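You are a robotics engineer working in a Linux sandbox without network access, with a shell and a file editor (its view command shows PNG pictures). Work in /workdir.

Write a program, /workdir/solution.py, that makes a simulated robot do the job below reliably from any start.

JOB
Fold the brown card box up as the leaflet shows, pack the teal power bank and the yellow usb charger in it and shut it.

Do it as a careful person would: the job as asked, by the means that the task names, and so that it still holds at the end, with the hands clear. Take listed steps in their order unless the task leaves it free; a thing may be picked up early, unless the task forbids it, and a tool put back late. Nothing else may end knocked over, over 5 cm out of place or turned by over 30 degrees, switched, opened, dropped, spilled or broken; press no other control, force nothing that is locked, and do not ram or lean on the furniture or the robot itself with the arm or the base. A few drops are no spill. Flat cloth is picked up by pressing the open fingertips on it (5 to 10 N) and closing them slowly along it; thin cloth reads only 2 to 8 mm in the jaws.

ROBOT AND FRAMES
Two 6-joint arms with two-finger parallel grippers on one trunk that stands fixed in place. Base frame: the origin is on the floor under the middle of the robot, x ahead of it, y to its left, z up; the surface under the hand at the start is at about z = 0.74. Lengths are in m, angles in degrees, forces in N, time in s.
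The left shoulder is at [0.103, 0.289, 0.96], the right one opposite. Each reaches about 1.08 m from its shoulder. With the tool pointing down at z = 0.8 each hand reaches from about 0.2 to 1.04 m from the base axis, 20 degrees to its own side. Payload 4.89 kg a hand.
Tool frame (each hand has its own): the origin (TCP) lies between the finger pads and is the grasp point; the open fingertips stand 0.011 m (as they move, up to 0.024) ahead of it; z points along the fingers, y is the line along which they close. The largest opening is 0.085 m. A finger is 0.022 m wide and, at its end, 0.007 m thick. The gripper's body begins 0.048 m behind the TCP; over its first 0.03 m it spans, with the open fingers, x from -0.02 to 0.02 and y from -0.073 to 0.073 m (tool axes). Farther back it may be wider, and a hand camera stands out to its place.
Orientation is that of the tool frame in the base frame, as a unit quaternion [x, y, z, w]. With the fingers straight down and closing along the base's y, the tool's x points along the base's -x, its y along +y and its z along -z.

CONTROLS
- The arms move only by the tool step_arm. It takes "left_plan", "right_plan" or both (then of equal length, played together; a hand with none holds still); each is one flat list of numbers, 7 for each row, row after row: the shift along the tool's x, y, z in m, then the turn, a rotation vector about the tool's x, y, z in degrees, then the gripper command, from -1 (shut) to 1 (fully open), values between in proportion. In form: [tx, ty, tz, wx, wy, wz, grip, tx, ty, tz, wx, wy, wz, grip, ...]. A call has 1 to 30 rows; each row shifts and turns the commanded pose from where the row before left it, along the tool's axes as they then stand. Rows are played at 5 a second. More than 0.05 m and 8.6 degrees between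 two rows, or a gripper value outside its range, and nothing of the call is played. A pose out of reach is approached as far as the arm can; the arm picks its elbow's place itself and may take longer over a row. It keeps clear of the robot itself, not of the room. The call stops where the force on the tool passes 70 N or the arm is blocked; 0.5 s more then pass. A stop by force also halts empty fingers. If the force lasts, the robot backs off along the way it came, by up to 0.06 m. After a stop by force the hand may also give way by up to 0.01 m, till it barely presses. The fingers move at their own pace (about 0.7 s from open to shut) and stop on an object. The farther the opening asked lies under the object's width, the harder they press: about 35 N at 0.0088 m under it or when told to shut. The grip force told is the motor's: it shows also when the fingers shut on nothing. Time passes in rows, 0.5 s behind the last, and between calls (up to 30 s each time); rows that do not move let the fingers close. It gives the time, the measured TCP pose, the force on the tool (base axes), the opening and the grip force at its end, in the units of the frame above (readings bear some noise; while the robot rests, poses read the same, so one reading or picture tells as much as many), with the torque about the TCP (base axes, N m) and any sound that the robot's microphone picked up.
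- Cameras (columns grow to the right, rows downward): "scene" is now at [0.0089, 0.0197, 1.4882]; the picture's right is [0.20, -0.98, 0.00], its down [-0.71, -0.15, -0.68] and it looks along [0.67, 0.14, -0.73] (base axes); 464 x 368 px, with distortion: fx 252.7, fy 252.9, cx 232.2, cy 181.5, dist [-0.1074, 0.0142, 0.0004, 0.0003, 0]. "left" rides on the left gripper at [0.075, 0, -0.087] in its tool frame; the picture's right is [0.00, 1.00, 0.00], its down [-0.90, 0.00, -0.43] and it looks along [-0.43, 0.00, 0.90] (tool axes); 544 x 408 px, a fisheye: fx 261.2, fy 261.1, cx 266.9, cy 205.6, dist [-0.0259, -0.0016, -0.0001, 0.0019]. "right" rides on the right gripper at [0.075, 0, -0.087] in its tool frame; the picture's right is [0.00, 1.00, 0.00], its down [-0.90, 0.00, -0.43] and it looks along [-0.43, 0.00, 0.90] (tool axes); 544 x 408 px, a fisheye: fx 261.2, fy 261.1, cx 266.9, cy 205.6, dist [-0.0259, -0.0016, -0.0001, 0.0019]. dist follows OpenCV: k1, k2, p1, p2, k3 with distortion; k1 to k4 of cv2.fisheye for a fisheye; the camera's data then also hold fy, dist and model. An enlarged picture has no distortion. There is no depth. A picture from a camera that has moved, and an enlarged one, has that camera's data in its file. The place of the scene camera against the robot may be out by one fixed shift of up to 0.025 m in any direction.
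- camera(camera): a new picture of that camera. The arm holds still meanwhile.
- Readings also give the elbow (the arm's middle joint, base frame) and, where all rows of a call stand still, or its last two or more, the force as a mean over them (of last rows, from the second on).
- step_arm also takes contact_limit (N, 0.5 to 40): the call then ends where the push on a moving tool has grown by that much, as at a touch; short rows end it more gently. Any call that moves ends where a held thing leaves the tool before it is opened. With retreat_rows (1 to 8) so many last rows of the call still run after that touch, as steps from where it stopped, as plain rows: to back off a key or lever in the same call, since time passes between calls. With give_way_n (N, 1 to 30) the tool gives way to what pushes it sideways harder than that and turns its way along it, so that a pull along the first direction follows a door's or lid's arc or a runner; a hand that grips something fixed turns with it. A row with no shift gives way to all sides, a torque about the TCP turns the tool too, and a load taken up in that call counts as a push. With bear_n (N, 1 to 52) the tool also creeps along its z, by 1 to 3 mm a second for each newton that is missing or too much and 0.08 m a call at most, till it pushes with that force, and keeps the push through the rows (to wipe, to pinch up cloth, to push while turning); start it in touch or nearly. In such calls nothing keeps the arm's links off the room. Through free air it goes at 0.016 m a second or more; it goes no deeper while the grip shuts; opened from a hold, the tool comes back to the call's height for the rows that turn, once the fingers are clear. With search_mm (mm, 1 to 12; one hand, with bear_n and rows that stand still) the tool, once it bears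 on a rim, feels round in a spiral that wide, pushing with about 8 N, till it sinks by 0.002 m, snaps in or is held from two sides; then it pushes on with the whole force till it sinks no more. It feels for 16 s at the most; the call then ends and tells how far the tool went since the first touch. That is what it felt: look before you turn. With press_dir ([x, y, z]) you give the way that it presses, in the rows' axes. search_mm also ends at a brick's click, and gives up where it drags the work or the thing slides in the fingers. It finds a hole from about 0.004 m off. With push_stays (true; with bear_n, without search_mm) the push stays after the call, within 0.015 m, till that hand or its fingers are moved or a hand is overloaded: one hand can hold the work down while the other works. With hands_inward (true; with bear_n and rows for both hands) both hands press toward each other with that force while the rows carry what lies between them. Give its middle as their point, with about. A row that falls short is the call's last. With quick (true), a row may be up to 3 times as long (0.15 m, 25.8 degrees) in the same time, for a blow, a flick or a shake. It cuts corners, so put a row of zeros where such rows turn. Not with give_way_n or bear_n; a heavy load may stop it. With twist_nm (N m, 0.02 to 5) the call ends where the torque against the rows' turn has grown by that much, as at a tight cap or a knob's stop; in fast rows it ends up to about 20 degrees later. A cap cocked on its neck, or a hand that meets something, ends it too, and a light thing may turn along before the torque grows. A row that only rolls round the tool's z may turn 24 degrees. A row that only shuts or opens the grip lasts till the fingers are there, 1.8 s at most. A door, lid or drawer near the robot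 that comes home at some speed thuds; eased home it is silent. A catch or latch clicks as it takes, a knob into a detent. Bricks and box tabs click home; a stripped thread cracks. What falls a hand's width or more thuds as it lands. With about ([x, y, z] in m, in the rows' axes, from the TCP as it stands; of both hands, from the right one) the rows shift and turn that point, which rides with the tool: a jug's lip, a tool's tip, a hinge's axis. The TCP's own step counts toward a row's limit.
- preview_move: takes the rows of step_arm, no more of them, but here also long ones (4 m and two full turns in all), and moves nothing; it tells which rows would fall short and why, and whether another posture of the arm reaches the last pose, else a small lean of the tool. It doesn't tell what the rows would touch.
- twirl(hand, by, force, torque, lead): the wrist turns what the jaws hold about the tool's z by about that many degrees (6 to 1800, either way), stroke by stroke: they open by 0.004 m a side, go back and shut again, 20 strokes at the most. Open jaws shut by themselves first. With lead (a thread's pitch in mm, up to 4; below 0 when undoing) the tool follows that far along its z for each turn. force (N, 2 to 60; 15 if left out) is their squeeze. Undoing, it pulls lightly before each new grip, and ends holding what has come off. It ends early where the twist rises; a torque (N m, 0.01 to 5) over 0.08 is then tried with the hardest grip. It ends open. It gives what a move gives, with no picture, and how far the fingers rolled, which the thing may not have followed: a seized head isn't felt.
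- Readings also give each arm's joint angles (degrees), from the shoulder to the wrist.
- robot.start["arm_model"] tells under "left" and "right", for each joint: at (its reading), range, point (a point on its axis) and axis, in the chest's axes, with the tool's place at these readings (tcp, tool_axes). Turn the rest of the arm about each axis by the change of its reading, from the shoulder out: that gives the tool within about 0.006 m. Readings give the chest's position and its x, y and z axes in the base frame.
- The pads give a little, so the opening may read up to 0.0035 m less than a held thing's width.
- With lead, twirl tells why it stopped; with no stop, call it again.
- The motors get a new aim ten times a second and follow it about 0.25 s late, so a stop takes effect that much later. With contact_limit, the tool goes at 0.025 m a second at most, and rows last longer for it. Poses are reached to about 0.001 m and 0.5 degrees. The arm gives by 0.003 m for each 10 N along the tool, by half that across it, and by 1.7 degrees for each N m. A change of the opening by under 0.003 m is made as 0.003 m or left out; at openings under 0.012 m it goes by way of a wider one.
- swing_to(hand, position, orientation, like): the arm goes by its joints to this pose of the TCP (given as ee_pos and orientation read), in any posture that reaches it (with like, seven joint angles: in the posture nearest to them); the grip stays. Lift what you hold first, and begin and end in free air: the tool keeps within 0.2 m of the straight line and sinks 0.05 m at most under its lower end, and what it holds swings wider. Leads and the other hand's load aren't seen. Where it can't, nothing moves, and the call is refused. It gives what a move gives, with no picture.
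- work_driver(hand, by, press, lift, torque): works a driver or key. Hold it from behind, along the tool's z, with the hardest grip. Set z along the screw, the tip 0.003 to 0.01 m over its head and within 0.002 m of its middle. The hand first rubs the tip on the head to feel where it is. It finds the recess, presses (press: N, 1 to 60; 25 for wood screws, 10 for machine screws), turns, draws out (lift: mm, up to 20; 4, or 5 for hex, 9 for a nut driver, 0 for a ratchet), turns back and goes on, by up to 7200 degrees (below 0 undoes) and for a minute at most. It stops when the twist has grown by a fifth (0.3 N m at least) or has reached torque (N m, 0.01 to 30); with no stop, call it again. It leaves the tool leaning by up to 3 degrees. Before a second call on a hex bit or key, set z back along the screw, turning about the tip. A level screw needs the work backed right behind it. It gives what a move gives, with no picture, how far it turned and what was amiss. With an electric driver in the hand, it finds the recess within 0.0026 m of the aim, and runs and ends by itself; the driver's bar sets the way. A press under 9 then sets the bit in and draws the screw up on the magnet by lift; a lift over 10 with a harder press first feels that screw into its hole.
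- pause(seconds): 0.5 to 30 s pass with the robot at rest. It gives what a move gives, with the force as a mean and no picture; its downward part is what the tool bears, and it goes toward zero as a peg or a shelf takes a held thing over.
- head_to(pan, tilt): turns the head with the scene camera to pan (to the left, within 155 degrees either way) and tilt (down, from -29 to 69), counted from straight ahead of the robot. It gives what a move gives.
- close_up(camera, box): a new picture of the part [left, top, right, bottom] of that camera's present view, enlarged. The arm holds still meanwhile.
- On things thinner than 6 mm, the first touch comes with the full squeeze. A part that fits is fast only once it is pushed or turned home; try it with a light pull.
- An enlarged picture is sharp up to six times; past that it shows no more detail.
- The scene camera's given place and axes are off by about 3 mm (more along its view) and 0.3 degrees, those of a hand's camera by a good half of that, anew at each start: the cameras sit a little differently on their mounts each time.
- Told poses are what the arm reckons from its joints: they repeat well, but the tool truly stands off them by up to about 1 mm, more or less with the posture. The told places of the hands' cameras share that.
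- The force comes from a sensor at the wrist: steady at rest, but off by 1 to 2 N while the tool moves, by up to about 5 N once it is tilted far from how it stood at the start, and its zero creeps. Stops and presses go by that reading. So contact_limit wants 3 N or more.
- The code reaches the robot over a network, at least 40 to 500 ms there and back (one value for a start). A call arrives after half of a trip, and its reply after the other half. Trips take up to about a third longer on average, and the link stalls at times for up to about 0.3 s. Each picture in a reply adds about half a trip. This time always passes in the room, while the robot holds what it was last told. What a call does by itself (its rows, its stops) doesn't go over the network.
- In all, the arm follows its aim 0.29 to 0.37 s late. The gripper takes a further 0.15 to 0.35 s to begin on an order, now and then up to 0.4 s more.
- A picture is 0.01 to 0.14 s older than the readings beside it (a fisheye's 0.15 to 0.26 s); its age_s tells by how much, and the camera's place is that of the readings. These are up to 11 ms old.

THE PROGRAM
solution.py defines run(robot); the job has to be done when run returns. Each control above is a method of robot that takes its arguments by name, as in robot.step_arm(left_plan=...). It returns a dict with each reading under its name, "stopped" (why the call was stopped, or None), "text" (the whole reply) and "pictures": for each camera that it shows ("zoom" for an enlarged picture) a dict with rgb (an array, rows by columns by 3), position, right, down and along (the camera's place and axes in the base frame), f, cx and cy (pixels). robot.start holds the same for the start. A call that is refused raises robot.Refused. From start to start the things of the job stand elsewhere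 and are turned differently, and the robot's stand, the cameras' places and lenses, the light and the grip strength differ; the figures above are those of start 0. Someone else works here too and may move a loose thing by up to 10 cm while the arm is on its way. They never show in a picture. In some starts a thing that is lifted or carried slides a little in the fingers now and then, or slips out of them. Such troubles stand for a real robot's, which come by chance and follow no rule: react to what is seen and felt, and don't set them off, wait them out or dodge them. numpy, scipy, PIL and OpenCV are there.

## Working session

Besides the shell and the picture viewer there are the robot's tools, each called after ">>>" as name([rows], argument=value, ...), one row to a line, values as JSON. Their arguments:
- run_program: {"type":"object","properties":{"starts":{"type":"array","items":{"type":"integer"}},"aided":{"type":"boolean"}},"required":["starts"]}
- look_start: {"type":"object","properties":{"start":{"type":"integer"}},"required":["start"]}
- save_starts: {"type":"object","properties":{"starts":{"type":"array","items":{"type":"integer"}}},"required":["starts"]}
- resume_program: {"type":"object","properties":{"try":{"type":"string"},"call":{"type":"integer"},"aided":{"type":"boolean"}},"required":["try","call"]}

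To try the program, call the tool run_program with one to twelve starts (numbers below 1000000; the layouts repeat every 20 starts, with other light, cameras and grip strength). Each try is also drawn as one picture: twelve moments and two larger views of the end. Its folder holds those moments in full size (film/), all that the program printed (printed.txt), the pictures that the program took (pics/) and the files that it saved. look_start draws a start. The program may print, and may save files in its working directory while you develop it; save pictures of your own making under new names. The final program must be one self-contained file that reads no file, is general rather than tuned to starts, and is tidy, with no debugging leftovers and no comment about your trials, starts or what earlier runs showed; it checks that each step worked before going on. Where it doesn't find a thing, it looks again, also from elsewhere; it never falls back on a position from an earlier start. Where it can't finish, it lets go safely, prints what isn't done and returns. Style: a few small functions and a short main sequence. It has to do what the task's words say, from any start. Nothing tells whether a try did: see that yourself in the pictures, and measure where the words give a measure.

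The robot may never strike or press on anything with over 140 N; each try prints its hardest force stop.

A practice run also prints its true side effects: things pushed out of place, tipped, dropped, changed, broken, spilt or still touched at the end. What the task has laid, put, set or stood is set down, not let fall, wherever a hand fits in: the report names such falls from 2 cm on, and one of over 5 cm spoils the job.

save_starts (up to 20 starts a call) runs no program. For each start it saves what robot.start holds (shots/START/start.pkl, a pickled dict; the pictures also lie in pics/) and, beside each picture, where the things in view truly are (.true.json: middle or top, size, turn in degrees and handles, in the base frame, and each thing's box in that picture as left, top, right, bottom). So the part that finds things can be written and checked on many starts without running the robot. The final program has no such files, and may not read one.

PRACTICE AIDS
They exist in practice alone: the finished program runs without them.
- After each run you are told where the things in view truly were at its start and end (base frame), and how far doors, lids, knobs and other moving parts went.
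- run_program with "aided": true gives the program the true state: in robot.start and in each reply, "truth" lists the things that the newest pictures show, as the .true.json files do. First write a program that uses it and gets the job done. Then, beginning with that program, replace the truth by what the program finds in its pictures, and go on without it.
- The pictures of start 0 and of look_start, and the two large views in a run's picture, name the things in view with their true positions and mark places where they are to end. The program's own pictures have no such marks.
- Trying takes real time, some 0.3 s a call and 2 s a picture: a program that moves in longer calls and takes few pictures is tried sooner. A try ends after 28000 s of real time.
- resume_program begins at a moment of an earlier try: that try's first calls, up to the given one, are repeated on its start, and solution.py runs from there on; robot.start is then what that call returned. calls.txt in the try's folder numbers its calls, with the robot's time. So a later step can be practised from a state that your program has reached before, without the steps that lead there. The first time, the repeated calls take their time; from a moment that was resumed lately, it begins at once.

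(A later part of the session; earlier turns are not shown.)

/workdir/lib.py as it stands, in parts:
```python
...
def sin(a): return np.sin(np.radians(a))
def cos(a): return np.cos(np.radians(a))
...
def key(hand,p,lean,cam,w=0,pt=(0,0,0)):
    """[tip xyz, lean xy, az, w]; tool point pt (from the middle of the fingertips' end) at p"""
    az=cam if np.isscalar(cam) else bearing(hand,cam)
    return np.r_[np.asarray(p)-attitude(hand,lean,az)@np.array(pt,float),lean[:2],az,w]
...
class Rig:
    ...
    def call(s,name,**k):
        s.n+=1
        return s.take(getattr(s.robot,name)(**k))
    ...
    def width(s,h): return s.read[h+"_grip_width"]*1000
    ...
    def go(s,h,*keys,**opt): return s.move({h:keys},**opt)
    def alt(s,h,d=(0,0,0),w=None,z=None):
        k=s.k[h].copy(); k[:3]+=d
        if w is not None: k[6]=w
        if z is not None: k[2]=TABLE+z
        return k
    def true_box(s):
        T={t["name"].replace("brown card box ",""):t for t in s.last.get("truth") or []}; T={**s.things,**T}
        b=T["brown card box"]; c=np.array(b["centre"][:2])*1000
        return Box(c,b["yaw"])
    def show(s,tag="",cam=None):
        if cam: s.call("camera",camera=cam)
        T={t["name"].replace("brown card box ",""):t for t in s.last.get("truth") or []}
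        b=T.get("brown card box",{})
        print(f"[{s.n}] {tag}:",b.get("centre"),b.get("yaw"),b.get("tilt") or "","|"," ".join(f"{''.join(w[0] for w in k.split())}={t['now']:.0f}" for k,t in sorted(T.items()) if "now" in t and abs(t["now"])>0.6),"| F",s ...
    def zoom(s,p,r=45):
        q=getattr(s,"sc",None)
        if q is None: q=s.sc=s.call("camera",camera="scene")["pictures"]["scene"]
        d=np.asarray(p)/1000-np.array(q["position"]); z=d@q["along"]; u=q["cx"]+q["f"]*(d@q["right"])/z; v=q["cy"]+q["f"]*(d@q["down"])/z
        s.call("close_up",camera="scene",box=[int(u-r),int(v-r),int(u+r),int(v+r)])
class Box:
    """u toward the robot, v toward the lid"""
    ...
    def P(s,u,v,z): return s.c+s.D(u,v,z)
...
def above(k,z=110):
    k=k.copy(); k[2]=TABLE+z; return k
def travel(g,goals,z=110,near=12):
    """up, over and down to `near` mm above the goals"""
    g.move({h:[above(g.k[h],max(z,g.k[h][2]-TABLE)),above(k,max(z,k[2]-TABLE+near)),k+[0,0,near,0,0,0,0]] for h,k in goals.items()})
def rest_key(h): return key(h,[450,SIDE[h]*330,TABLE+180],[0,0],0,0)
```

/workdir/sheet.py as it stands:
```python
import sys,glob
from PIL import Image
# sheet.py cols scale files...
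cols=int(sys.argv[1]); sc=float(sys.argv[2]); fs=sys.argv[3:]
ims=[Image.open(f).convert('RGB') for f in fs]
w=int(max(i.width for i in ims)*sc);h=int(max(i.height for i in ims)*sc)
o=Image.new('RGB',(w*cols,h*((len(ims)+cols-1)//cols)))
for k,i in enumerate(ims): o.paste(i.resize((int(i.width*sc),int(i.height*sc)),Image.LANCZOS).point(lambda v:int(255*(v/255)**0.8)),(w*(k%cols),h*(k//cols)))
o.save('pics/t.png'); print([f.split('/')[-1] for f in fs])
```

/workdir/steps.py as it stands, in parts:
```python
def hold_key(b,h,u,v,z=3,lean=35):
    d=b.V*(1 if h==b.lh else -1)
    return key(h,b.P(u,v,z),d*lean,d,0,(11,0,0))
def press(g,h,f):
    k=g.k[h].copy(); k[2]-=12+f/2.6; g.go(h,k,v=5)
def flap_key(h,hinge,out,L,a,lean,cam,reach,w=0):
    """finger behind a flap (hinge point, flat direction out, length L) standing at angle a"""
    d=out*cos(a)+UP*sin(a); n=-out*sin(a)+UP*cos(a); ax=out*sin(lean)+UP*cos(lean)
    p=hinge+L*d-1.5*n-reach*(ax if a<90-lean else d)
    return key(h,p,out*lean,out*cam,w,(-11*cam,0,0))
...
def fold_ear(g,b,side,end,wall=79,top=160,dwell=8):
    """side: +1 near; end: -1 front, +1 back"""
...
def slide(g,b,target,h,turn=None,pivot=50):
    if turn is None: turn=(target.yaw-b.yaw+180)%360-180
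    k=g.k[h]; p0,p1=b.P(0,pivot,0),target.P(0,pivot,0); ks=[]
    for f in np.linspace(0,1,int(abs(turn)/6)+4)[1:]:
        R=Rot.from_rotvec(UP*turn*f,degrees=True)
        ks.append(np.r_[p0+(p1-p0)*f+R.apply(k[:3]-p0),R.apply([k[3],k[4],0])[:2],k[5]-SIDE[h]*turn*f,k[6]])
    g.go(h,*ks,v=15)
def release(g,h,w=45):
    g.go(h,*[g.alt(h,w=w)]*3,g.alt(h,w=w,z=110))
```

>>> resume_program(try="018_start2", call=65, aided=true)

```text
start 2: the program ran to its end; ended at 239 s after 30 calls; force stops 0; side effects: set box right side is still touched; picture: runs/019_start2/film.png
truly, at the start (base frame, m): brown card box middle [0.596, 0.05, 0.741], turned 176.0 degrees; teal power bank middle [0.582, 0.302, 0.751], turned -12.0 degrees; brown card box inside top [0.595, 0.048, 0.743], turned 176.0 degrees; yellow usb charger middle [0.497, -0.273, 0.751], turned 12.0 degrees; brown card box lid flap middle [0.579, -0.195, 0.741], turned to 0.0 degrees (shut 90.0, open 0.0); brown card box lid middle [0.584, -0.118, 0.741], turned to -0.0 degrees (shut 90.0, open 0.0); brown card box inner wall middle [0.605, 0.188, 0.741], turned to 0.0 degrees (shut 90.0, open 0.0); brown card box right lid wing middle [0.475, -0.113, 0.741], turned to 0.0 degrees (shut 90.0, open 0.0); brown card box left lid wing middle [0.692, -0.128, 0.741], turned to 0.0 degrees (shut 90.0, open 0.0); brown card box wall top middle [0.603, 0.162, 0.741], turned to -0.0 degrees (shut 90.0, open 0.0); brown card box left front ear middle [0.72, 0.131, 0.741], turned to -0.0 degrees (shut 90.0, open 0.0); brown card box back wall middle [0.59, -0.037, 0.741], turned to -0.0 degrees (shut 90.0, open 0.0); brown card box front wall middle [0.601, 0.137, 0.741], turned to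 -0.0 degrees (shut 90.0, open 0.0); brown card box right back ear middle [0.471, -0.028, 0.741], turned to 0.0 degrees (shut 90.0, open 0.0); brown card box left back ear middle [0.708, -0.044, 0.741], turned to 0.0 degrees (shut 90.0, open 0.0); brown card box right front ear middle [0.483, 0.147, 0.741], turned to -0.0 degrees (shut 90.0, open 0.0)
truly, at the end (base frame, m): brown card box middle [0.48, -0.048, 0.742], turned 0.0 degrees; teal power bank middle [0.582, 0.302, 0.751], turned -12.0 degrees; brown card box inside top [0.48, -0.047, 0.743], turned 0.0 degrees; yellow usb charger middle [0.497, -0.273, 0.751], turned 12.0 degrees; brown card box right side middle [0.577, -0.048, 0.764], turned to 89.5 degrees (shut 90.0, open 0.0); brown card box right back ear middle [0.577, 0.038, 0.764], turned to 0.0 degrees (shut 90.0, open 0.0); brown card box wall top middle [0.48, -0.109, 0.788], turned to 72.3 degrees (shut 90.0, open 0.0); brown card box right front ear middle [0.548, -0.109, 0.764], turned to 89.6 degrees (shut 90.0, open 0.0); brown card box inner wall middle [0.48, -0.105, 0.766], turned to 106.4 degrees (shut 90.0, open 0.0); brown card box front wall middle [0.48, -0.112, 0.764], turned to 89.7 degrees (shut 90.0, open 0.0); brown card box back wall middle [0.48, 0.039, 0.742], turned to -0.1 degrees (shut 90.0, open 0.0); brown card box left front ear middle [0.412, -0.109, 0.765], turned to 89.6 degrees (shut 90.0, open 0.0); brown card box right lid wing middle [0.589, 0.123, 0.742], turned to 0.5 degrees (shut 90.0, open 0.0); brown card box left side middle [0.383, -0.048, 0.764], turned to 88.4 degrees (shut 90.0, open 0.0); brown card box lid middle [0.48, 0.12, 0.742], turned to 0.0 degrees (shut 90.0, open 0.0); brown card box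 left back ear middle [0.383, 0.038, 0.764], turned to 0.3 degrees (shut 90.0, open 0.0)
truly, parts that move: brown card box lid flap turns from 90 (shut) to 0 (open) degrees: 0 at the start, 0 to 0 on the way, 0 at the end; brown card box lid turns from 90 (shut) to 0 (open) degrees: -0 at the start, -0 to -0 on the way, 0 at the end; brown card box inner wall turns from 90 (shut) to 0 (open) degrees: 0 at the start, 0 to 108.7 on the way, 106.4 at the end; brown card box right lid wing turns from 90 (shut) to 0 (open) degrees: 0 at the start, 0 to 0.5 on the way, 0.5 at the end; brown card box left lid wing turns from 90 (shut) to 0 (open) degrees: 0 at the start, 0 to 0 on the way, 0 at the end; brown card box wall top turns from 90 (shut) to 0 (open) degrees: -0 at the start, -0 to 86.7 on the way, 72.3 at the end; brown card box left front ear turns from 90 (shut) to 0 (open) degrees: -0 at the start, -0 to 121.6 on the way, 89.6 at the end; brown card box back wall turns from 90 (shut) to 0 (open) degrees: -0 at the start, -0.1 to 0.7 on the way, -0.1 at the end
-1.0  | fw=92 iw=13 lfe=98 ls=70 rfe=112 rs=90 wt=23 | F [-0.6  1.7  7.2] [-1.1 -5.2  0.3]
[6] phi 60: [0.48, -0.045, 0.742] -1.0  | fw=92 iw=12 lfe=107 ls=71 rfe=112 rs=90 wt=43 | F [-0.9  2.   7.6] [-0.8 -3.5  1.6]
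[7] phi 80: [0.48, -0.045, 0.741] -1.0  | fw=92 iw=12 lfe=117 ls=79 rfe=112 rs=90 wt=64 | F [-0.2  2.8  6.1] [ 0.1 -5.   4.7]
[8] phi 95: [0.48, -0.045, 0.741] -1.0  | fw=92 iw=11 lfe=121 ls=90 rfe=112 rs=90 wt=82 | F [-0.2  2.8  5.8] [-0.2 -3.2  6. ]
[9] phi 110: [0.48, -0.045, 0.741] -1.0  | fw=92 iw=13 lfe=122 ls=92 rfe=112 rs=90 wt=83 | F [-1.   2.5  5.8] [-5.2 -3.6 25. ]
[10] phi 125: [0.48, -0.045, 0.741] -1.0  | fw=92 iw=14 lfe=121 ls=92 rfe=112 rs=91 wt=83 | F [-0.2  2.3  4.6] [-8.4  3.3 47.3]
[14] creased: [0.481, -0.048, 0.742] 0.0  | fw=53 iw=5 lfe=91 ls=76 rfe=89 rs=90 wt=47 | F [-0.1  1.2  6.2] [ 0.2  0.7 -1.7]
[16] (8, 63) 46.5: [0.481, -0.048, 0.742] 0.0  | fw=80 iw=5 lfe=91 ls=76 rfe=89 rs=90 wt=55 | F [-0.5  0.   6.7] [-0.7 -1.2 -1.1]
[17] (33, 61) 46.7: [0.48, -0.047, 0.742] 0.0  | fw=91 iw=7 lfe=108 ls=79 rfe=90 rs=90 wt=62 | F [-0.1  1.7  5.7] [ 0.5 -1.8 -0.5]
[18] (35, 48) 50.5: [0.48, -0.047, 0.741] 0.0  | fw=90 iw=10 lfe=112 ls=86 rfe=90 rs=90 wt=78 | F [-0.4  0.8  5.7] [1.  0.7 1.7]
[20] (37, 40) 48.0: [0.48, -0.047, 0.741] 0.0  | fw=91 iw=12 lfe=112 ls=92 rfe=90 rs=90 wt=87 | F [0.1 1.5 5.6] [-1.7 -2.2  6.5]
[21] (35, 32) 43.5: [0.48, -0.047, 0.741] 0.0  | fw=91 iw=16 lfe=111 ls=92 rfe=91 rs=90 wt=85 | F [0.5 1.5 5. ] [-4.8  1.  22. ]
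  [22] ['stopped in row 4 (right hand): the held thing left the tool; the commanded pose is now the measured one']
[22] (30, 24) 36.5: [0.48, -0.048, 0.742] 0.0  | fw=91 iw=54 lfe=106 ls=92 rfe=95 rs=90 wt=64 | F [-0.9 -0.3  1.9] [ 0.9 -1.2  1.8]
  [24] ['stopped in row 6 (right hand): the held thing left the tool; the commanded pose is now the measured one']
[24] (24, 19) 26.5: [0.48, -0.048, 0.742] 0.0  | fw=87 iw=75 lfe=89 ls=89 rfe=89 rs=90 wt=77 | F [-1.2 -1.5  0.1] [0.6 1.3 1.6]
[25] (17, 15) 18.0: [0.48, -0.048, 0.742] 0.0  | fw=88 iw=85 lfe=90 ls=89 rfe=90 rs=90 wt=81 | F [-0.4 -0.7  0.3] [-0.4  0.  -0.5]
[26] (12, 11) 17.5: [0.48, -0.05, 0.742] 1.0  | fw=89 iw=86 lfe=90 ls=88 rfe=90 rs=90 wt=81 | F [-0.1 -3.9  0.3] [-0.6  3.8  6.6]
[27] shut 9.2: [0.48, -0.048, 0.742] 0.0  | fw=90 iw=109 lfe=90 ls=88 rfe=90 rs=90 wt=72 | F [ 0.6 -0.4  0.1] [ 0.3 -0.3  3. ]
[29] rolled: [0.48, -0.048, 0.742] 0.0  | fw=90 iw=106 lfe=90 ls=88 rfe=90 rs=90 wt=72 | F [-0.4 -0.2  0.5] [ 0.6  0.2 -0.9]
```

```bash
cd /workdir; python3 sheet.py 2 1 runs/019_start2/pics/*zoom*.png; cp steps.py steps_v1.py
```

```text
['102_zoom.png', '109_zoom.png', '113_zoom.png', '121_zoom.png']
```

View /workdir/pics/t.png

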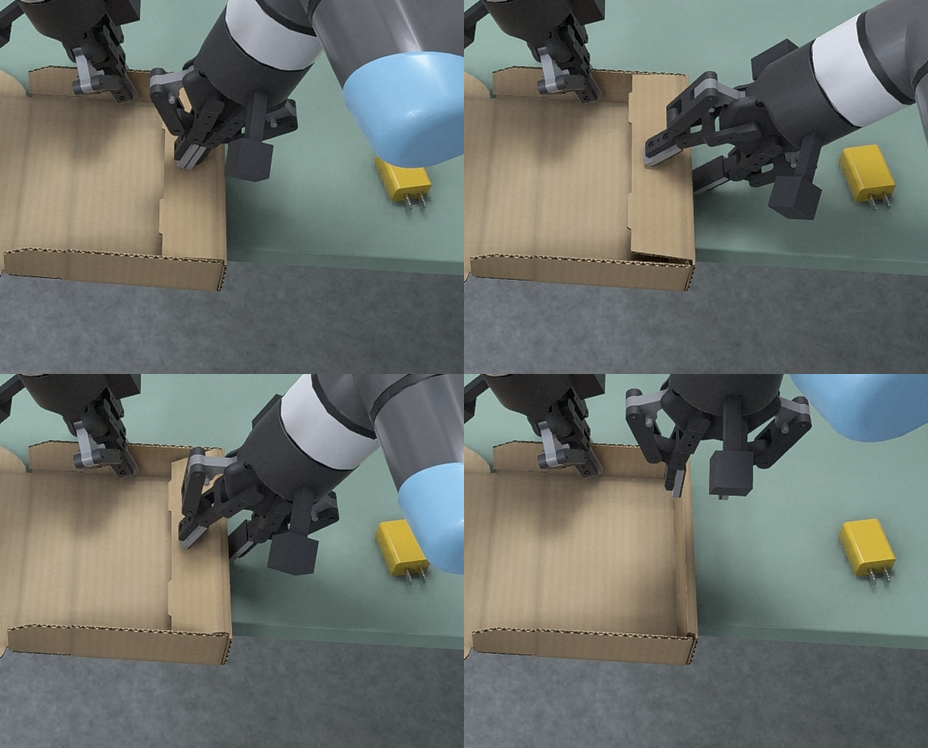

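```bash
cd /workdir
cat >> steps.py <<'E'
def sweep(g,W,hinge,out,L,cam,lean,top,dwell,tag):
    arc=lambda a: flap_key(W,hinge,out,L,a,np.interp(a,[50,100,150],[lean,12,3]),cam,np.interp(a,[0,65,120],[20,12,7]))
    k0=arc(0)+np.r_[out*20,0,0,0,0]
    travel(g,{W:above(k0,10)}); g.go(W,k0,v=10)
    g.go(W,*[arc(a) for a in np.linspace(0,top,28)],v=8); g.show(tag+" over")
    g.call("pause",seconds=dwell)
    g.go(W,*[arc(a) for a in np.linspace(top,75,8)],g.alt(W,out*45,z=110),v=12); g.show(tag)
def hold(g,b,h,u,v,f=18,lean=28):
    travel(g,{h:hold_key(b,h,u,v,lean=lean)}); press(g,h,f)
def grip_front(g,b,h,az):
    at=lambda w: key(h,b.P(0,-60.6,20),[0,0],az,w)
    travel(g,{h:at(35)},near=40); g.go(h,at(35),v=15); g.go(h,*[at(0)]*5); g.show(f"gripped {g.width(h):.1f}")
def rest(g,h): g.go(h,g.alt(h,z=150),rest_key(h))
E
cat > e15.py <<'E'
XE=436
def run(robot):
    g=Rig(robot); g.show("","scene"); b=g.true_box()
    release(g,b.lh); grip_front(g,b,b.fh,b.U)
    for s in (1,-1): fold_ear(g,b,s,1,wall=90,top=165,dwell=10)
    release(g,b.fh,35); b=g.true_box(); g.go(b.lh,g.alt(b.lh,b.V*200))
    hold(g,b,b.fh,-10,160); g.show("held","scene")
    sweep(g,b.lh,b.P(64,227.1,1.5),b.V,36.5,1,35,168,12,"flap")
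    grip_front(g,b,b.fh,b.U); slide(g,b,Box([XE+100,b.c[1]],b.yaw),b.fh); release(g,b.fh,35); b=g.true_box()
    hold(g,b,b.fh,0,150); g.show("held","scene")
    sweep(g,b.lh,b.P(92,184,1.5),b.U,36,-1,25,168,12,"wing")
    rest(g,b.lh)
    grip_front(g,b,b.fh,b.U); slide(g,b,Box([XE+100,-b.c[1]],b.yaw+180),b.fh,turn=-180*SIDE[b.fh],pivot=80); release(g,b.fh,35); rest(g,b.fh); g.show("turned","scene"); b=g.true_box()
    hold(g,b,b.fh,0,150); g.show("held","scene")
    sweep(g,b.lh,b.P(92,184,1.5),b.U,36,-1,25,168,12,"wing")
    g.go(b.fh,g.alt(b.fh,z=110)); rest(g,b.fh); rest(g,b.lh); g.show("end","scene"); g.zoom(b.P(0,80,20),70)
E
./mk e15.py; tail -1 runs/019_start2/calls.txt
```

```text
95 239.3 s close_up
```

>>> resume_program(try="019_start2", call=95, aided=true)

```text
start 2: the program ran to its end; ended at 462 s after 63 calls; force stops 2, the hardest at 116 N; side effects: none; picture: runs/020_start2/film.png
truly, at the start (base frame, m): brown card box middle [0.596, 0.05, 0.741], turned 176.0 degrees; teal power bank middle [0.582, 0.302, 0.751], turned -12.0 degrees; brown card box inside top [0.595, 0.048, 0.743], turned 176.0 degrees; yellow usb charger middle [0.497, -0.273, 0.751], turned 12.0 degrees; brown card box lid flap middle [0.579, -0.195, 0.741], turned to 0.0 degrees (shut 90.0, open 0.0); brown card box lid middle [0.584, -0.118, 0.741], turned to -0.0 degrees (shut 90.0, open 0.0); brown card box inner wall middle [0.605, 0.188, 0.741], turned to 0.0 degrees (shut 90.0, open 0.0); brown card box right lid wing middle [0.475, -0.113, 0.741], turned to 0.0 degrees (shut 90.0, open 0.0); brown card box left lid wing middle [0.692, -0.128, 0.741], turned to 0.0 degrees (shut 90.0, open 0.0); brown card box wall top middle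 [0.603, 0.162, 0.741], turned to -0.0 degrees (shut 90.0, open 0.0); brown card box left front ear middle [0.72, 0.131, 0.741], turned to -0.0 degrees (shut 90.0, open 0.0); brown card box back wall middle [0.59, -0.037, 0.741], turned to -0.0 degrees (shut 90.0, open 0.0); brown card box front wall middle [0.601, 0.137, 0.741], turned to -0.0 degrees (shut 90.0, open 0.0); brown card box right back ear middle [0.471, -0.028, 0.741], turned to 0.0 degrees (shut 90.0, open 0.0); brown card box left back ear middle [0.708, -0.044, 0.741], turned to 0.0 degrees (shut 90.0, open 0.0); brown card box right front ear middle [0.483, 0.147, 0.741], turned to -0.0 degrees (shut 90.0, open 0.0)
truly, at the end (base frame, m): brown card box middle [0.537, 0.05, 0.742], turned -179.0 degrees; teal power bank middle [0.582, 0.302, 0.751], turned -12.0 degrees; brown card box inside top [0.537, 0.049, 0.743], turned -179.0 degrees; yellow usb charger middle [0.497, -0.273, 0.751], turned 12.0 degrees; brown card box lid flap middle [0.539, -0.195, 0.742], turned to 0.3 degrees (shut 90.0, open 0.0); brown card box wall top middle [0.536, 0.111, 0.787], turned to 81.0 degrees (shut 90.0, open 0.0); brown card box right lid wing middle [0.447, -0.122, 0.758], turned to 91.9 degrees (shut 90.0, open 0.0); brown card box right front ear middle [0.468, 0.11, 0.765], turned to 89.6 degrees (shut 90.0, open 0.0); brown card box front wall middle [0.536, 0.115, 0.764], turned to 89.4 degrees (shut 90.0, open 0.0); brown card box inner wall middle [0.536, 0.107, 0.765], turned to 97.9 degrees (shut 90.0, open 0.0); brown card box lid middle [0.539, -0.118, 0.741], turned to 0.0 degrees (shut 90.0, open 0.0); brown card box left front ear middle [0.604, 0.112, 0.765], turned to 89.6 degrees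 (shut 90.0, open 0.0); brown card box right side middle [0.44, 0.049, 0.764], turned to 88.8 degrees (shut 90.0, open 0.0); brown card box left lid wing middle [0.647, -0.12, 0.742], turned to 0.2 degrees (shut 90.0, open 0.0); brown card box back wall middle [0.538, -0.037, 0.742], turned to -0.0 degrees (shut 90.0, open 0.0); brown card box right back ear middle [0.466, -0.009, 0.764], turned to 95.2 degrees (shut 90.0, open 0.0)
truly, parts that move: brown card box lid flap turns from 90 (shut) to 0 (open) degrees: 0 at the start, 0 to 0.3 on the way, 0.3 at the end; brown card box lid turns from 90 (shut) to 0 (open) degrees: -0 at the start, -0 to 0.3 on the way, 0 at the end; brown card box inner wall turns from 90 (shut) to 0 (open) degrees: 0 at the start, 0 to 108.7 on the way, 97.9 at the end; brown card box right lid wing turns from 90 (shut) to 0 (open) degrees: 0 at the start, 0 to 153.7 on the way, 91.9 at the end; brown card box left lid wing turns from 90 (shut) to 0 (open) degrees: 0 at the start, 0 to 0.2 on the way, 0.2 at the end; brown card box wall top turns from 90 (shut) to 0 (open) degrees: -0 at the start, -0 to 86.7 on the way, 81 at the end; brown card box left front ear turns from 90 (shut) to 0 (open) degrees: -0 at the start, -0 to 121.6 on the way, 89.6 at the end; brown card box back wall turns from 90 (shut) to 0 (open) degrees: -0 at the start, -0.2 to 0.4 on the way, -0 at the end
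0.1 1.  0. ] [ 0.6  0.  -0.5]
[11] ear: [0.481, -0.048, 0.742] 0.0  | fw=90 iw=107 lbe=96 lfe=90 ls=88 rfe=90 rs=89 wt=73 | F [-0.5 -0.1  0.1] [ 0.7  0.4 -0.8]
[14] ear over: [0.481, -0.049, 0.742] 0.0  | fw=90 iw=107 lbe=96 lfe=90 ls=88 rbe=160 rfe=90 rs=89 wt=73 | F [-1.5  0.5  0.6] [ 0.4  0.3 -0.4]
[17] ear: [0.481, -0.048, 0.742] 0.0  | fw=90 iw=107 lbe=96 lfe=90 ls=88 rbe=96 rfe=90 rs=89 wt=73 | F [-0.5 -0.5 -0.1] [0.4 0.9 0.1]
[22] held: [0.481, -0.049, 0.742] 0.0  | fw=90 iw=105 lbe=96 ls=88 rbe=96 rs=88 wt=73 | F [-0.2  0.   0.1] [-4.1 -2.4 13.6]
  [24] ['stopped in row 5 (left hand): the force on the tool passed its limit at 85 N (the readings are from after the stop); the commanded pose is now the measured one']
  [25] ['stopped in row 2 (left hand): the force on the tool passed its limit at 116 N (the readings are from after the stop); the commanded pose is now the measured one']
[25] flap over: [0.482, -0.048, 0.742] 0.0  | fw=90 iw=105 lbe=96 ls=88 rbe=96 rs=88 wt=73 | F [ 0.4 -0.4  2.1] [-0.8  1.8  0.8]
[27] flap: [0.492, -0.069, 0.742] 2.0  | fw=90 iw=105 lbe=96 ls=88 rbe=96 rs=88 wt=73 | F [-0.5 -0.9  0.4] [-0.4  0.8 -0.2]
  [29] ['heard: click, click']
[30] gripped 30.5: [0.493, -0.045, 0.742] 1.0  | fw=89 iw=97 lbe=96 lfe=90 ls=89 rbe=95 rfe=90 rs=89 wt=82 | F [-0.2 -0.6  0.4] [0.3 1.7 4. ]
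[35] held: [0.548, -0.051, 0.742] 1.0  | fw=89 iw=97 lbe=96 ls=89 rbe=95 rs=89 wt=82 | F [-0.3 -1.2  1. ] [-0.4  0.4 -1. ]
[38] wing over: [0.552, -0.051, 0.742] -2.0  | fw=89 iw=97 lbe=96 ls=89 rbe=95 rs=89 wt=82 | F [-0.7  0.3  0.5] [-0.1  0.3 -1.3]
[40] wing: [0.552, -0.051, 0.742] -2.0  | fw=89 iw=97 lbe=96 ls=89 rbe=95 rs=89 wt=82 | F [-0.3  0.  -0.5] [ 0.   0.7 -1.9]
[44] gripped 9.5: [0.55, -0.051, 0.742] 1.0  | fw=90 iw=98 lbe=96 lfe=90 ls=89 rbe=95 rfe=90 rs=89 wt=82 | F [-0.2 -0.4  0.1] [-0.1 -0.1 -0.2]
[49] turned: [0.536, 0.051, 0.742] -180.0  | fw=89 iw=98 lfe=90 rbe=95 rfe=90 rs=89 wt=81 | F [-0.5 -0.4  0.5] [-0.2  0.4 -0.3]
[52] held: [0.536, 0.05, 0.742] -180.0  | fw=89 iw=98 lbe=96 ls=89 rbe=95 rs=89 wt=81 | F [-4.2  0.8 16.7] [ 0.   0.4 -0.5]
[55] wing over: [0.537, 0.05, 0.742] -179.0  | fw=89 iw=98 lbe=96 ls=89 rbe=95 rlw=153 rs=89 wt=81 | F [-1.4 -0.9 15.9] [-0.2 -0.4  3.6]
[57] wing: [0.537, 0.05, 0.742] -179.0  | fw=89 iw=98 lbe=96 ls=89 rbe=95 rlw=92 rs=89 wt=81 | F [-0.9 -0.4 15.7] [-0.1  0.4 -1.4]
[61] end: [0.537, 0.05, 0.742] -179.0  | fw=89 iw=98 lfe=90 rbe=95 rfe=90 rlw=92 rs=89 wt=81 | F [-0.5 -0.7 -0.2] [ 0.1  0.9 -0.6]
```

```bash
cd /workdir
sed -n 110,118p runs/020_start2/calls.txt
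python3 - <<'E'
s=open('/workdir/steps.py').read()
s=s.replace("def sweep(g,W,hinge,out,L,cam,lean,top,dwell,tag):","def sweep(g,W,hinge,out,L,cam,lean,top,dwell,tag,reach=20):").replace("np.interp(a,[0,65,120],[20,12,7]))","np.interp(a,[0,65,120],[reach,12,7]))")
s=s.replace("travel(g,{W:above(k0,10)}); g.go(W,k0,v=10)\n    g.go(W,*[arc(a) for a in np.linspace(0,top,28)],v=8); g.show(tag","travel(g,{W:above(k0,0)}); r=g.go(W,k0,arc(0)+np.r_[out*4,0,0,0,0],v=5,contact_limit=12); assert not r['stopped'],r['text']\n    g.go(W,*[arc(a) for a in np.linspace(0,top,28)],v=8); g.show(tag")
open('/workdir/steps.py','w').write(s)
E
cat > e15.py <<'E'
XE=430
def run(robot):
    g=Rig(robot); g.show("","scene"); b=g.true_box(); rest(g,b.lh)
    release(g,b.fh,35)
    travel(g,{b.fh:key(b.fh,b.P(0,-60,49),[0,0],b.V)})
    for z in (48,46,44,42,40):
        g.go(b.fh,g.alt(b.fh,z=z),v=3); g.show(f"top {z}")
    g.go(b.fh,g.alt(b.fh,z=100))
    grip_front(g,b,b.fh,b.U); slide(g,b,Box([XE+42,b.c[1]],b.yaw),b.fh); release(g,b.fh,35); b=g.true_box()
    hold(g,b,b.fh,-10,160); g.show("held","scene")
    sweep(g,b.lh,b.P(67,227.1,1.5),b.V,36.5,1,35,178,12,"flap",14)
    grip_front(g,b,b.fh,b.U); slide(g,b,Box([XE+100,b.c[1]],b.yaw),b.fh); release(g,b.fh,35); b=g.true_box()
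    hold(g,b,b.fh,0,150); g.show("held","scene")
    sweep(g,b.lh,b.P(92,184,1.5),b.U,36,-1,25,178,12,"wing")
    rest(g,b.lh)
    grip_front(g,b,b.fh,b.U); slide(g,b,Box([XE+100,-b.c[1]],b.yaw+180),b.fh,turn=-180*SIDE[b.fh],pivot=80); release(g,b.fh,35); rest(g,b.fh); g.show("turned","scene"); b=g.true_box()
    hold(g,b,b.fh,0,150); g.show("held","scene")
    sweep(g,b.lh,b.P(92,184,1.5),b.U,36,-1,25,178,12,"wing")
    g.go(b.fh,g.alt(b.fh,z=110)); rest(g,b.fh); rest(g,b.lh); g.show("end","scene"); g.zoom(b.P(0,80,20),70)
E
./mk e15.py; grep -c contact_limit solution.py
```

```text
110 291.8 s pause
111 294.4 s step_arm
112 295.9 s step_arm
113 298.6 s step_arm
114 300.5 s step_arm
115 305.0 s step_arm
116 306.5 s step_arm
117 306.6 s camera
118 309.2 s step_arm
2
```

>>> resume_program(try="020_start2", call=112, aided=true)

```text
start 2: the program ran to its end; ended at 491 s after 59 calls; force stops 0; side effects: none; picture: runs/021_start2/film.png
truly, at the start (base frame, m): brown card box middle [0.596, 0.05, 0.741], turned 176.0 degrees; teal power bank middle [0.582, 0.302, 0.751], turned -12.0 degrees; brown card box inside top [0.595, 0.048, 0.743], turned 176.0 degrees; yellow usb charger middle [0.497, -0.273, 0.751], turned 12.0 degrees; brown card box lid flap middle [0.579, -0.195, 0.741], turned to 0.0 degrees (shut 90.0, open 0.0); brown card box lid middle [0.584, -0.118, 0.741], turned to -0.0 degrees (shut 90.0, open 0.0); brown card box inner wall middle [0.605, 0.188, 0.741], turned to 0.0 degrees (shut 90.0, open 0.0); brown card box right lid wing middle [0.475, -0.113, 0.741], turned to 0.0 degrees (shut 90.0, open 0.0); brown card box left lid wing middle [0.692, -0.128, 0.741], turned to 0.0 degrees (shut 90.0, open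 0.0); brown card box wall top middle [0.603, 0.162, 0.741], turned to -0.0 degrees (shut 90.0, open 0.0); brown card box left front ear middle [0.72, 0.131, 0.741], turned to -0.0 degrees (shut 90.0, open 0.0); brown card box back wall middle [0.59, -0.037, 0.741], turned to -0.0 degrees (shut 90.0, open 0.0); brown card box front wall middle [0.601, 0.137, 0.741], turned to -0.0 degrees (shut 90.0, open 0.0); brown card box right back ear middle [0.471, -0.028, 0.741], turned to 0.0 degrees (shut 90.0, open 0.0); brown card box left back ear middle [0.708, -0.044, 0.741], turned to 0.0 degrees (shut 90.0, open 0.0); brown card box right front ear middle [0.483, 0.147, 0.741], turned to -0.0 degrees (shut 90.0, open 0.0)
truly, at the end (base frame, m): brown card box middle [0.53, 0.049, 0.742], turned -180.0 degrees; teal power bank middle [0.582, 0.302, 0.751], turned -12.0 degrees; brown card box inside top [0.53, 0.048, 0.743], turned -180.0 degrees; yellow usb charger middle [0.497, -0.273, 0.751], turned 12.0 degrees; brown card box lid flap middle [0.531, -0.174, 0.759], turned to 103.3 degrees (shut 90.0, open 0.0); brown card box right lid wing middle [0.442, -0.122, 0.758], turned to 103.3 degrees (shut 90.0, open 0.0); brown card box wall top middle [0.529, 0.11, 0.787], turned to 80.9 degrees (shut 90.0, open 0.0); brown card box right front ear middle [0.461, 0.11, 0.765], turned to 89.6 degrees (shut 90.0, open 0.0); brown card box front wall middle [0.529, 0.114, 0.764], turned to 89.4 degrees (shut 90.0, open 0.0); brown card box inner wall middle [0.529, 0.106, 0.765], turned to 98.1 degrees (shut 90.0, open 0.0); brown card box lid middle [0.53, -0.119, 0.742], turned to 0.0 degrees (shut 90.0, open 0.0); brown card box left lid wing middle [0.619,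 -0.121, 0.758], turned to 103.2 degrees (shut 90.0, open 0.0); brown card box right side middle [0.433, 0.049, 0.764], turned to 88.8 degrees (shut 90.0, open 0.0); brown card box back wall middle [0.53, -0.038, 0.742], turned to -0.0 degrees (shut 90.0, open 0.0); brown card box right back ear middle [0.458, -0.009, 0.764], turned to 95.5 degrees (shut 90.0, open 0.0); brown card box left side middle [0.627, 0.05, 0.764], turned to 88.8 degrees (shut 90.0, open 0.0)
truly, parts that move: brown card box lid flap turns from 90 (shut) to 0 (open) degrees: 0 at the start, 0 to 172 on the way, 103.3 at the end; brown card box lid turns from 90 (shut) to 0 (open) degrees: -0 at the start, -0 to 0.1 on the way, 0 at the end; brown card box inner wall turns from 90 (shut) to 0 (open) degrees: 0 at the start, 0 to 107.1 on the way, 98.1 at the end; brown card box right lid wing turns from 90 (shut) to 0 (open) degrees: 0 at the start, 0 to 172 on the way, 103.3 at the end; brown card box left lid wing turns from 90 (shut) to 0 (open) degrees: 0 at the start, 0 to 172 on the way, 103.2 at the end; brown card box wall top turns from 90 (shut) to 0 (open) degrees: -0 at the start, -0 to 84.7 on the way, 80.9 at the end; brown card box left front ear turns from 90 (shut) to 0 (open) degrees: -0 at the start, -0 to -0 on the way, -0 at the end; brown card box back wall turns from 90 (shut) to 0 (open) degrees: -0 at the start, -0.2 to 0.1 on the way, -0 at the end
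d: click, click']
[6] top 46: [0.481, -0.049, 0.742] 0.0  | fw=90 iw=98 lbe=96 ls=89 rbe=96 rfe=90 rs=89 wt=81 | F [ 0.  -0.7  0. ] [-1.8 -0.7  9.6]
[7] top 44: [0.481, -0.049, 0.742] 0.0  | fw=89 iw=98 lbe=96 ls=89 rbe=96 rfe=90 rs=89 wt=81 | F [ 0.1 -0.7 -0.3] [-3.1  0.8 13. ]
[8] top 42: [0.481, -0.049, 0.742] 0.0  | fw=90 iw=98 lbe=96 ls=89 rbe=96 rfe=90 rs=89 wt=81 | F [ 0.1 -0.6  0. ] [-4.1  0.  18.3]
[9] top 40: [0.481, -0.049, 0.742] 0.0  | fw=90 iw=95 lbe=96 ls=89 rbe=96 rfe=90 rs=89 wt=84 | F [-0.1 -0.7 -0.2] [-5.1  0.4 22.2]
[13] gripped 9.5: [0.48, -0.048, 0.742] 0.0  | fw=90 iw=96 lbe=96 ls=89 rbe=96 rfe=90 rs=89 wt=85 | F [-0.2  0.1  0.1] [ 0.3 -0.1  0.3]
[18] held: [0.472, -0.048, 0.742] 0.0  | fw=89 iw=96 lbe=96 ls=89 rbe=96 rs=89 wt=83 | F [-0.1  0.2  0.2] [-3.3 -1.9 15.5]
[21] flap over: [0.473, -0.049, 0.742] 0.0  | fw=89 iw=96 lbe=96 ls=89 lf=172 rbe=96 rs=89 wt=83 | F [-0.2 -0.5  7.3] [-3.4 -2.9 15.5]
[23] flap: [0.473, -0.049, 0.742] 0.0  | fw=89 iw=96 lbe=96 ls=89 lf=103 rbe=96 rs=89 wt=83 | F [ 0.5 -0.3 -0.4] [-3.4 -3.6 16.1]
[26] gripped 9.5: [0.473, -0.048, 0.742] 0.0  | fw=90 iw=97 lbe=96 ls=89 lf=103 rbe=96 rfe=90 rs=89 wt=83 | F [-0.4 -0.1 -0.3] [ 0.3  0.1 -0.1]
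[31] held: [0.532, -0.048, 0.742] 0.0  | fw=89 iw=97 lbe=96 ls=89 lf=103 rbe=96 rs=89 wt=82 | F [-0.4  0.1 -0.1] [-3.6 -1.6 14.5]
[34] wing over: [0.532, -0.048, 0.742] 0.0  | fw=89 iw=97 lbe=96 llw=172 ls=89 lf=103 rbe=96 rs=89 wt=82 | F [-2.   0.5  7.7] [-0.3 -0.1 13.4]
[36] wing: [0.532, -0.048, 0.742] 0.0  | fw=89 iw=97 lbe=96 llw=103 ls=89 lf=103 rbe=96 rs=89 wt=82 | F [-0.5 -0.2 -0.4] [-0.6 -0.8 14.1]
[40] gripped 9.5: [0.532, -0.049, 0.742] 0.0  | fw=90 iw=99 lbe=96 llw=103 ls=89 lf=103 rbe=96 rfe=90 rs=89 wt=82 | F [-0.1 -0.2 -0.1] [ 0.  -0.4  0. ]
[45] turned: [0.529, 0.049, 0.742] -180.0  | fw=89 iw=98 llw=103 ls=89 lf=103 rbe=96 rfe=90 rs=89 wt=81 | F [-0.3 -0.4  0.4] [ 0.2  0.7 -0.2]
[48] held: [0.529, 0.049, 0.742] -180.0  | fw=89 iw=98 lbe=96 llw=103 ls=89 lf=103 rbe=96 rs=89 wt=81 | F [-4.8  0.3 16.4] [ 0.2  0.  -0.3]
[51] wing over: [0.53, 0.049, 0.742] -180.0  | fw=89 iw=98 lbe=96 llw=103 ls=89 lf=103 rbe=96 rlw=172 rs=89 wt=81 | F [-0.7 -0.7 15.2] [-3.  -1.6  6.5]
[53] wing: [0.53, 0.049, 0.742] -180.0  | fw=89 iw=98 lbe=96 llw=103 ls=89 lf=103 rbe=96 rlw=103 rs=89 wt=81 | F [-1.   0.1 15.2] [-0.3  0.4 -0.8]
[57] end: [0.53, 0.049, 0.742] -180.0  | fw=89 iw=98 llw=103 ls=89 lf=103 rbe=96 rfe=90 rlw=103 rs=89 wt=81 | F [-0.7 -0.7  0.1] [ 0.1  0.4 -0.6]
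```

```bash
cd /workdir; cp steps.py steps_v2.py; cp e15.py e15_ok.py; python3 sheet.py 1 1.5 runs/021_start2/pics/*zoom*.png; tail -1 runs/021_start2/calls.txt
```

```text
['211_zoom.png']
171 490.9 s close_up
```

View /workdir/pics/t.png

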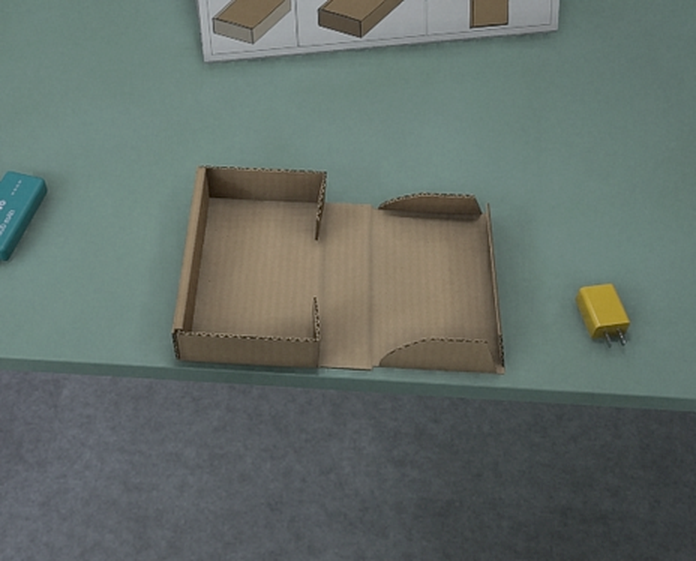

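```bash
cd /workdir; cat >> steps.py <<'E'
def raise_back(g,b,u=72):
    W=b.lh
    arc=lambda a: flap_key(W,b.P(u,64.1,1.5),b.V,164.5,a,np.interp(a,[30,80],[35,15]),1,np.interp(a,[0,30,80],[14,25,50]))
    k0=arc(0)+np.r_[b.V*20,0,0,0,0]
    travel(g,{W:above(k0,0)}); r=g.go(W,k0,arc(0)+np.r_[b.V*4,0,0,0,0],v=5,contact_limit=12); assert not r['stopped'],r['text']
    for r in ((0,30),(35,60),(65,80),(82,95)):
        g.go(W,*[arc(a) for a in np.linspace(*r,7)],v=12); g.show(f"back {r}")
    g.call("pause",seconds=8)
    g.go(W,*[arc(a) for a in np.linspace(90,40,8)],v=15); g.go(W,g.alt(W,b.V*30)); g.show("back","scene")
def shut(g,b):
    H,W=b.fh,b.lh
    k=key(H,b.P(0,-60.5+3,48+2),-b.V*35,b.U)
    travel(g,{H:k}); press(g,H,18); g.show("held")
    at=lambda v,z,lean=15: key(W,b.P(0,v+64.1,z),b.V*lean,b.U)
    g.go(W,at(150,90),v=25)
    g.go(W,*[at(140*cos(a)+7*sin(a),140*sin(a)-7*cos(a)-2,np.interp(a,[45,90],[40,15])) for a in np.linspace(45,90,8)],v=12); g.show("upright")
    arc=lambda f,r=97: at(-r*sin(f)+6*cos(f),43+r*cos(f)+6*sin(f),np.interp(f,[0,60],[15,5]))
    for f in (15,30,45,55):
        g.go(W,arc(f-7),arc(f),v=8); g.show(f"phi {f}")
    g.go(H,g.alt(H,-b.V*0+UP*15),g.alt(H,-b.V*60+UP*15)); g.zoom(b.P(0,0,50))
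    for f in (62,68,72,76,80,84,87,90,92,94):
        g.go(W,arc(f),v=4); g.show(f"phi {f}")
    g.zoom(b.P(0,0,50)); g.call("pause",seconds=10)
    for f in (90,86,80,70):
        g.go(W,arc(f),v=4); g.show(f"phi {f}")
    g.go(W,g.alt(W,z=200)); g.show("free","scene"); g.zoom(b.P(0,0,50))
E
cat > e16.py <<'E'
XE=430
def run(robot):
    g=Rig(robot); g.show("","scene"); b=g.true_box()
    grip_front(g,b,b.fh,b.U); slide(g,b,Box([XE+42,b.c[1]],b.yaw),b.fh); g.go(b.fh,g.alt(b.fh,(0,0,-3))); b=g.true_box()
    raise_back(g,b)
    t=Box([XE+130,b.c[1]],b.yaw); slide(g,b,t,b.fh); release(g,b.fh,35); g.show("open","scene"); g.zoom(t.P(0,40,50)); b=g.true_box()
    shut(g,b)
E
./mk e16.py
```

```text
(no output)
```

>>> resume_program(try="021_start2", call=171, aided=true)

```text
start 2: the program ran to its end; ended at 583 s after 50 calls; force stops 0; side effects: none; picture: runs/022_start2/film.png
truly, at the start (base frame, m): brown card box middle [0.596, 0.05, 0.741], turned 176.0 degrees; teal power bank middle [0.582, 0.302, 0.751], turned -12.0 degrees; brown card box inside top [0.595, 0.048, 0.743], turned 176.0 degrees; yellow usb charger middle [0.497, -0.273, 0.751], turned 12.0 degrees; brown card box lid flap middle [0.579, -0.195, 0.741], turned to 0.0 degrees (shut 90.0, open 0.0); brown card box lid middle [0.584, -0.118, 0.741], turned to -0.0 degrees (shut 90.0, open 0.0); brown card box inner wall middle [0.605, 0.188, 0.741], turned to 0.0 degrees (shut 90.0, open 0.0); brown card box right lid wing middle [0.475, -0.113, 0.741], turned to 0.0 degrees (shut 90.0, open 0.0); brown card box left lid wing middle [0.692, -0.128, 0.741], turned to 0.0 degrees (shut 90.0, open 0.0); brown card box wall top middle [0.603, 0.162, 0.741],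 turned to -0.0 degrees (shut 90.0, open 0.0); brown card box left front ear middle [0.72, 0.131, 0.741], turned to -0.0 degrees (shut 90.0, open 0.0); brown card box back wall middle [0.59, -0.037, 0.741], turned to -0.0 degrees (shut 90.0, open 0.0); brown card box front wall middle [0.601, 0.137, 0.741], turned to -0.0 degrees (shut 90.0, open 0.0); brown card box right back ear middle [0.471, -0.028, 0.741], turned to 0.0 degrees (shut 90.0, open 0.0); brown card box left back ear middle [0.708, -0.044, 0.741], turned to 0.0 degrees (shut 90.0, open 0.0); brown card box right front ear middle [0.483, 0.147, 0.741], turned to -0.0 degrees (shut 90.0, open 0.0)
truly, at the end (base frame, m): brown card box middle [0.561, 0.065, 0.741], turned -180.0 degrees; teal power bank middle [0.582, 0.302, 0.751], turned -12.0 degrees; brown card box inside top [0.561, 0.064, 0.743], turned -180.0 degrees; yellow usb charger middle [0.497, -0.273, 0.751], turned 12.0 degrees; brown card box wall top middle [0.561, 0.126, 0.787], turned to 80.1 degrees (shut 90.0, open 0.0); brown card box front wall middle [0.561, 0.13, 0.764], turned to 89.4 degrees (shut 90.0, open 0.0); brown card box inner wall middle [0.561, 0.123, 0.766], turned to 98.9 degrees (shut 90.0, open 0.0); brown card box lid flap middle [0.561, 0.024, 0.88], turned to 103.1 degrees (shut 90.0, open 0.0); brown card box lid middle [0.561, -0.009, 0.833], turned to 55.6 degrees (shut 90.0, open 0.0); brown card box right side middle [0.464, 0.065, 0.764], turned to 89.9 degrees (shut 90.0, open 0.0); brown card box left side middle [0.657, 0.066, 0.764], turned to 90.0 degrees (shut 90.0, open 0.0); brown card box left lid wing middle [0.649, 0.008, 0.831], turned to 103.1 degrees (shut 90.0, open 0.0); brown card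 box right lid wing middle [0.473, 0.007, 0.831], turned to 103.2 degrees (shut 90.0, open 0.0); brown card box right back ear middle [0.49, 0.004, 0.764], turned to 88.7 degrees (shut 90.0, open 0.0); brown card box left back ear middle [0.632, 0.004, 0.764], turned to 88.9 degrees (shut 90.0, open 0.0); brown card box back wall middle [0.561, -0.013, 0.759], turned to 51.7 degrees (shut 90.0, open 0.0)
truly, parts that move: brown card box lid flap turns from 90 (shut) to 0 (open) degrees: 0 at the start, 0 to 172 on the way, 103.1 at the end; brown card box lid turns from 90 (shut) to 0 (open) degrees: -0 at the start, -9.2 to 93 on the way, 55.6 at the end; brown card box inner wall turns from 90 (shut) to 0 (open) degrees: 0 at the start, 0 to 107.1 on the way, 98.9 at the end; brown card box right lid wing turns from 90 (shut) to 0 (open) degrees: 0 at the start, 0 to 172 on the way, 103.2 at the end; brown card box left lid wing turns from 90 (shut) to 0 (open) degrees: 0 at the start, 0 to 172 on the way, 103.1 at the end; brown card box wall top turns from 90 (shut) to 0 (open) degrees: -0 at the start, -0 to 84.7 on the way, 80.1 at the end; brown card box left front ear turns from 90 (shut) to 0 (open) degrees: -0 at the start, -0 to 90.4 on the way, 89.6 at the end; brown card box back wall turns from 90 (shut) to 0 (open) degrees: -0 at the start, -0.2 to 90.8 on the way, 51.7 at the end
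=90 llw=103 ls=89 l=54 lf=103 rbe=96 rlw=103 rs=89 wt=80 | F [-2.5 -0.1 19.9] [ 0.2 -1.9 -0.1]
[32] phi 62: [0.561, 0.056, 0.741] 180.0  | bw=91 fw=89 iw=99 lfe=90 llw=103 ls=89 l=60 lf=103 rbe=96 rlw=103 rs=89 wt=80 | F [-0.4 -1.1  0.6] [ 0.4 -1.   0.8]
[33] phi 68: [0.561, 0.057, 0.741] 180.0  | bw=91 fw=89 iw=99 lfe=90 llw=103 ls=89 l=66 lf=103 rbe=96 rlw=103 rs=89 wt=80 | F [-0.6 -1.2  0.6] [-0.7 -0.6  0.7]
[34] phi 72: [0.561, 0.058, 0.741] 180.0  | bw=91 fw=89 iw=99 lfe=90 llw=103 ls=89 l=70 lf=103 rbe=96 rlw=103 rs=89 wt=80 | F [-0.9 -0.9  0.6] [-0.2 -1.3  0.4]
[35] phi 76: [0.561, 0.058, 0.741] 180.0  | bw=91 fw=89 iw=99 lfe=90 llw=103 ls=89 l=74 lf=103 rbe=96 rlw=103 rs=89 wt=80 | F [-0.6 -1.1  0.7] [ 0.1 -0.9  0.8]
[36] phi 80: [0.561, 0.058, 0.741] 180.0  | bw=91 fw=89 iw=99 lfe=90 llw=103 ls=89 l=78 lf=103 rbe=96 rlw=103 rs=89 wt=80 | F [-0.9 -0.9  0.7] [ 0.3 -0.4  0.8]
[37] phi 84: [0.561, 0.059, 0.741] -180.0  | bw=91 fw=89 iw=99 lfe=90 llw=103 ls=89 l=82 lf=103 rbe=96 rlw=103 rs=89 wt=80 | F [-0.8 -1.1  0.5] [-0.2 -1.   0.6]
[38] phi 87: [0.561, 0.059, 0.741] -180.0  | bw=91 fw=89 iw=99 lfe=90 llw=103 ls=89 l=86 lf=103 rbe=96 rlw=103 rs=89 wt=80 | F [-0.7 -1.3  0.5] [0.5 0.1 1. ]
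[39] phi 90: [0.561, 0.059, 0.741] -180.0  | bw=91 fw=89 iw=99 lfe=90 llw=103 ls=89 l=89 lf=103 rbe=96 rlw=103 rs=89 wt=80 | F [-0.5 -1.   0.6] [-0.6 -0.1  2.4]
[40] phi 92: [0.561, 0.059, 0.741] -180.0  | bw=91 fw=89 iw=99 lfe=90 llw=103 ls=89 l=91 lf=103 rbe=96 rlw=103 rs=89 wt=80 | F [-0.6 -1.3  0.7] [-0.7 -0.4  2.6]
[41] phi 94: [0.561, 0.059, 0.741] -180.0  | bw=91 fw=89 iw=99 lfe=90 llw=103 ls=90 l=93 lf=103 rbe=96 rlw=103 rs=90 wt=80 | F [-0.8 -0.9  0.9] [-1.5 -1.2  4.5]
[44] phi 90: [0.561, 0.059, 0.741] -180.0  | bw=90 fw=89 iw=99 lfe=90 llw=103 ls=90 l=90 lf=103 rbe=96 rlw=103 rs=90 wt=80 | F [-0.7 -0.9  0.6] [ 0.  -0.4  0.2]
[45] phi 86: [0.561, 0.06, 0.741] -180.0  | bw=90 fw=89 iw=99 lfe=90 llw=103 ls=90 l=86 lf=103 rbe=96 rlw=103 rs=90 wt=80 | F [-0.7 -0.8  0.8] [ 0.4 -0.1 -0.4]
[46] phi 80: [0.561, 0.061, 0.741] -180.0  | bw=87 fw=89 iw=99 lfe=90 llw=103 ls=90 l=82 lf=103 rbe=94 rlw=103 rs=90 wt=80 | F [-1.1 -1.   0.7] [-0.3 -0.5 -0.2]
[47] phi 70: [0.561, 0.062, 0.742] -180.0  | bw=85 fw=89 iw=99 lfe=90 llw=103 ls=90 l=74 lf=103 rbe=91 rlw=103 rs=90 wt=80 | F [-0.8 -1.1  0.7] [-0.2  0.4 -0.9]
[49] free: [0.561, 0.065, 0.741] -180.0  | fw=89 iw=99 lbe=89 lfe=90 llw=103 ls=90 l=56 lf=103 rbe=89 rlw=103 rs=90 wt=80 | F [-0.8 -1.1  0.4] [ 0.2  0.1 -1.5]
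```

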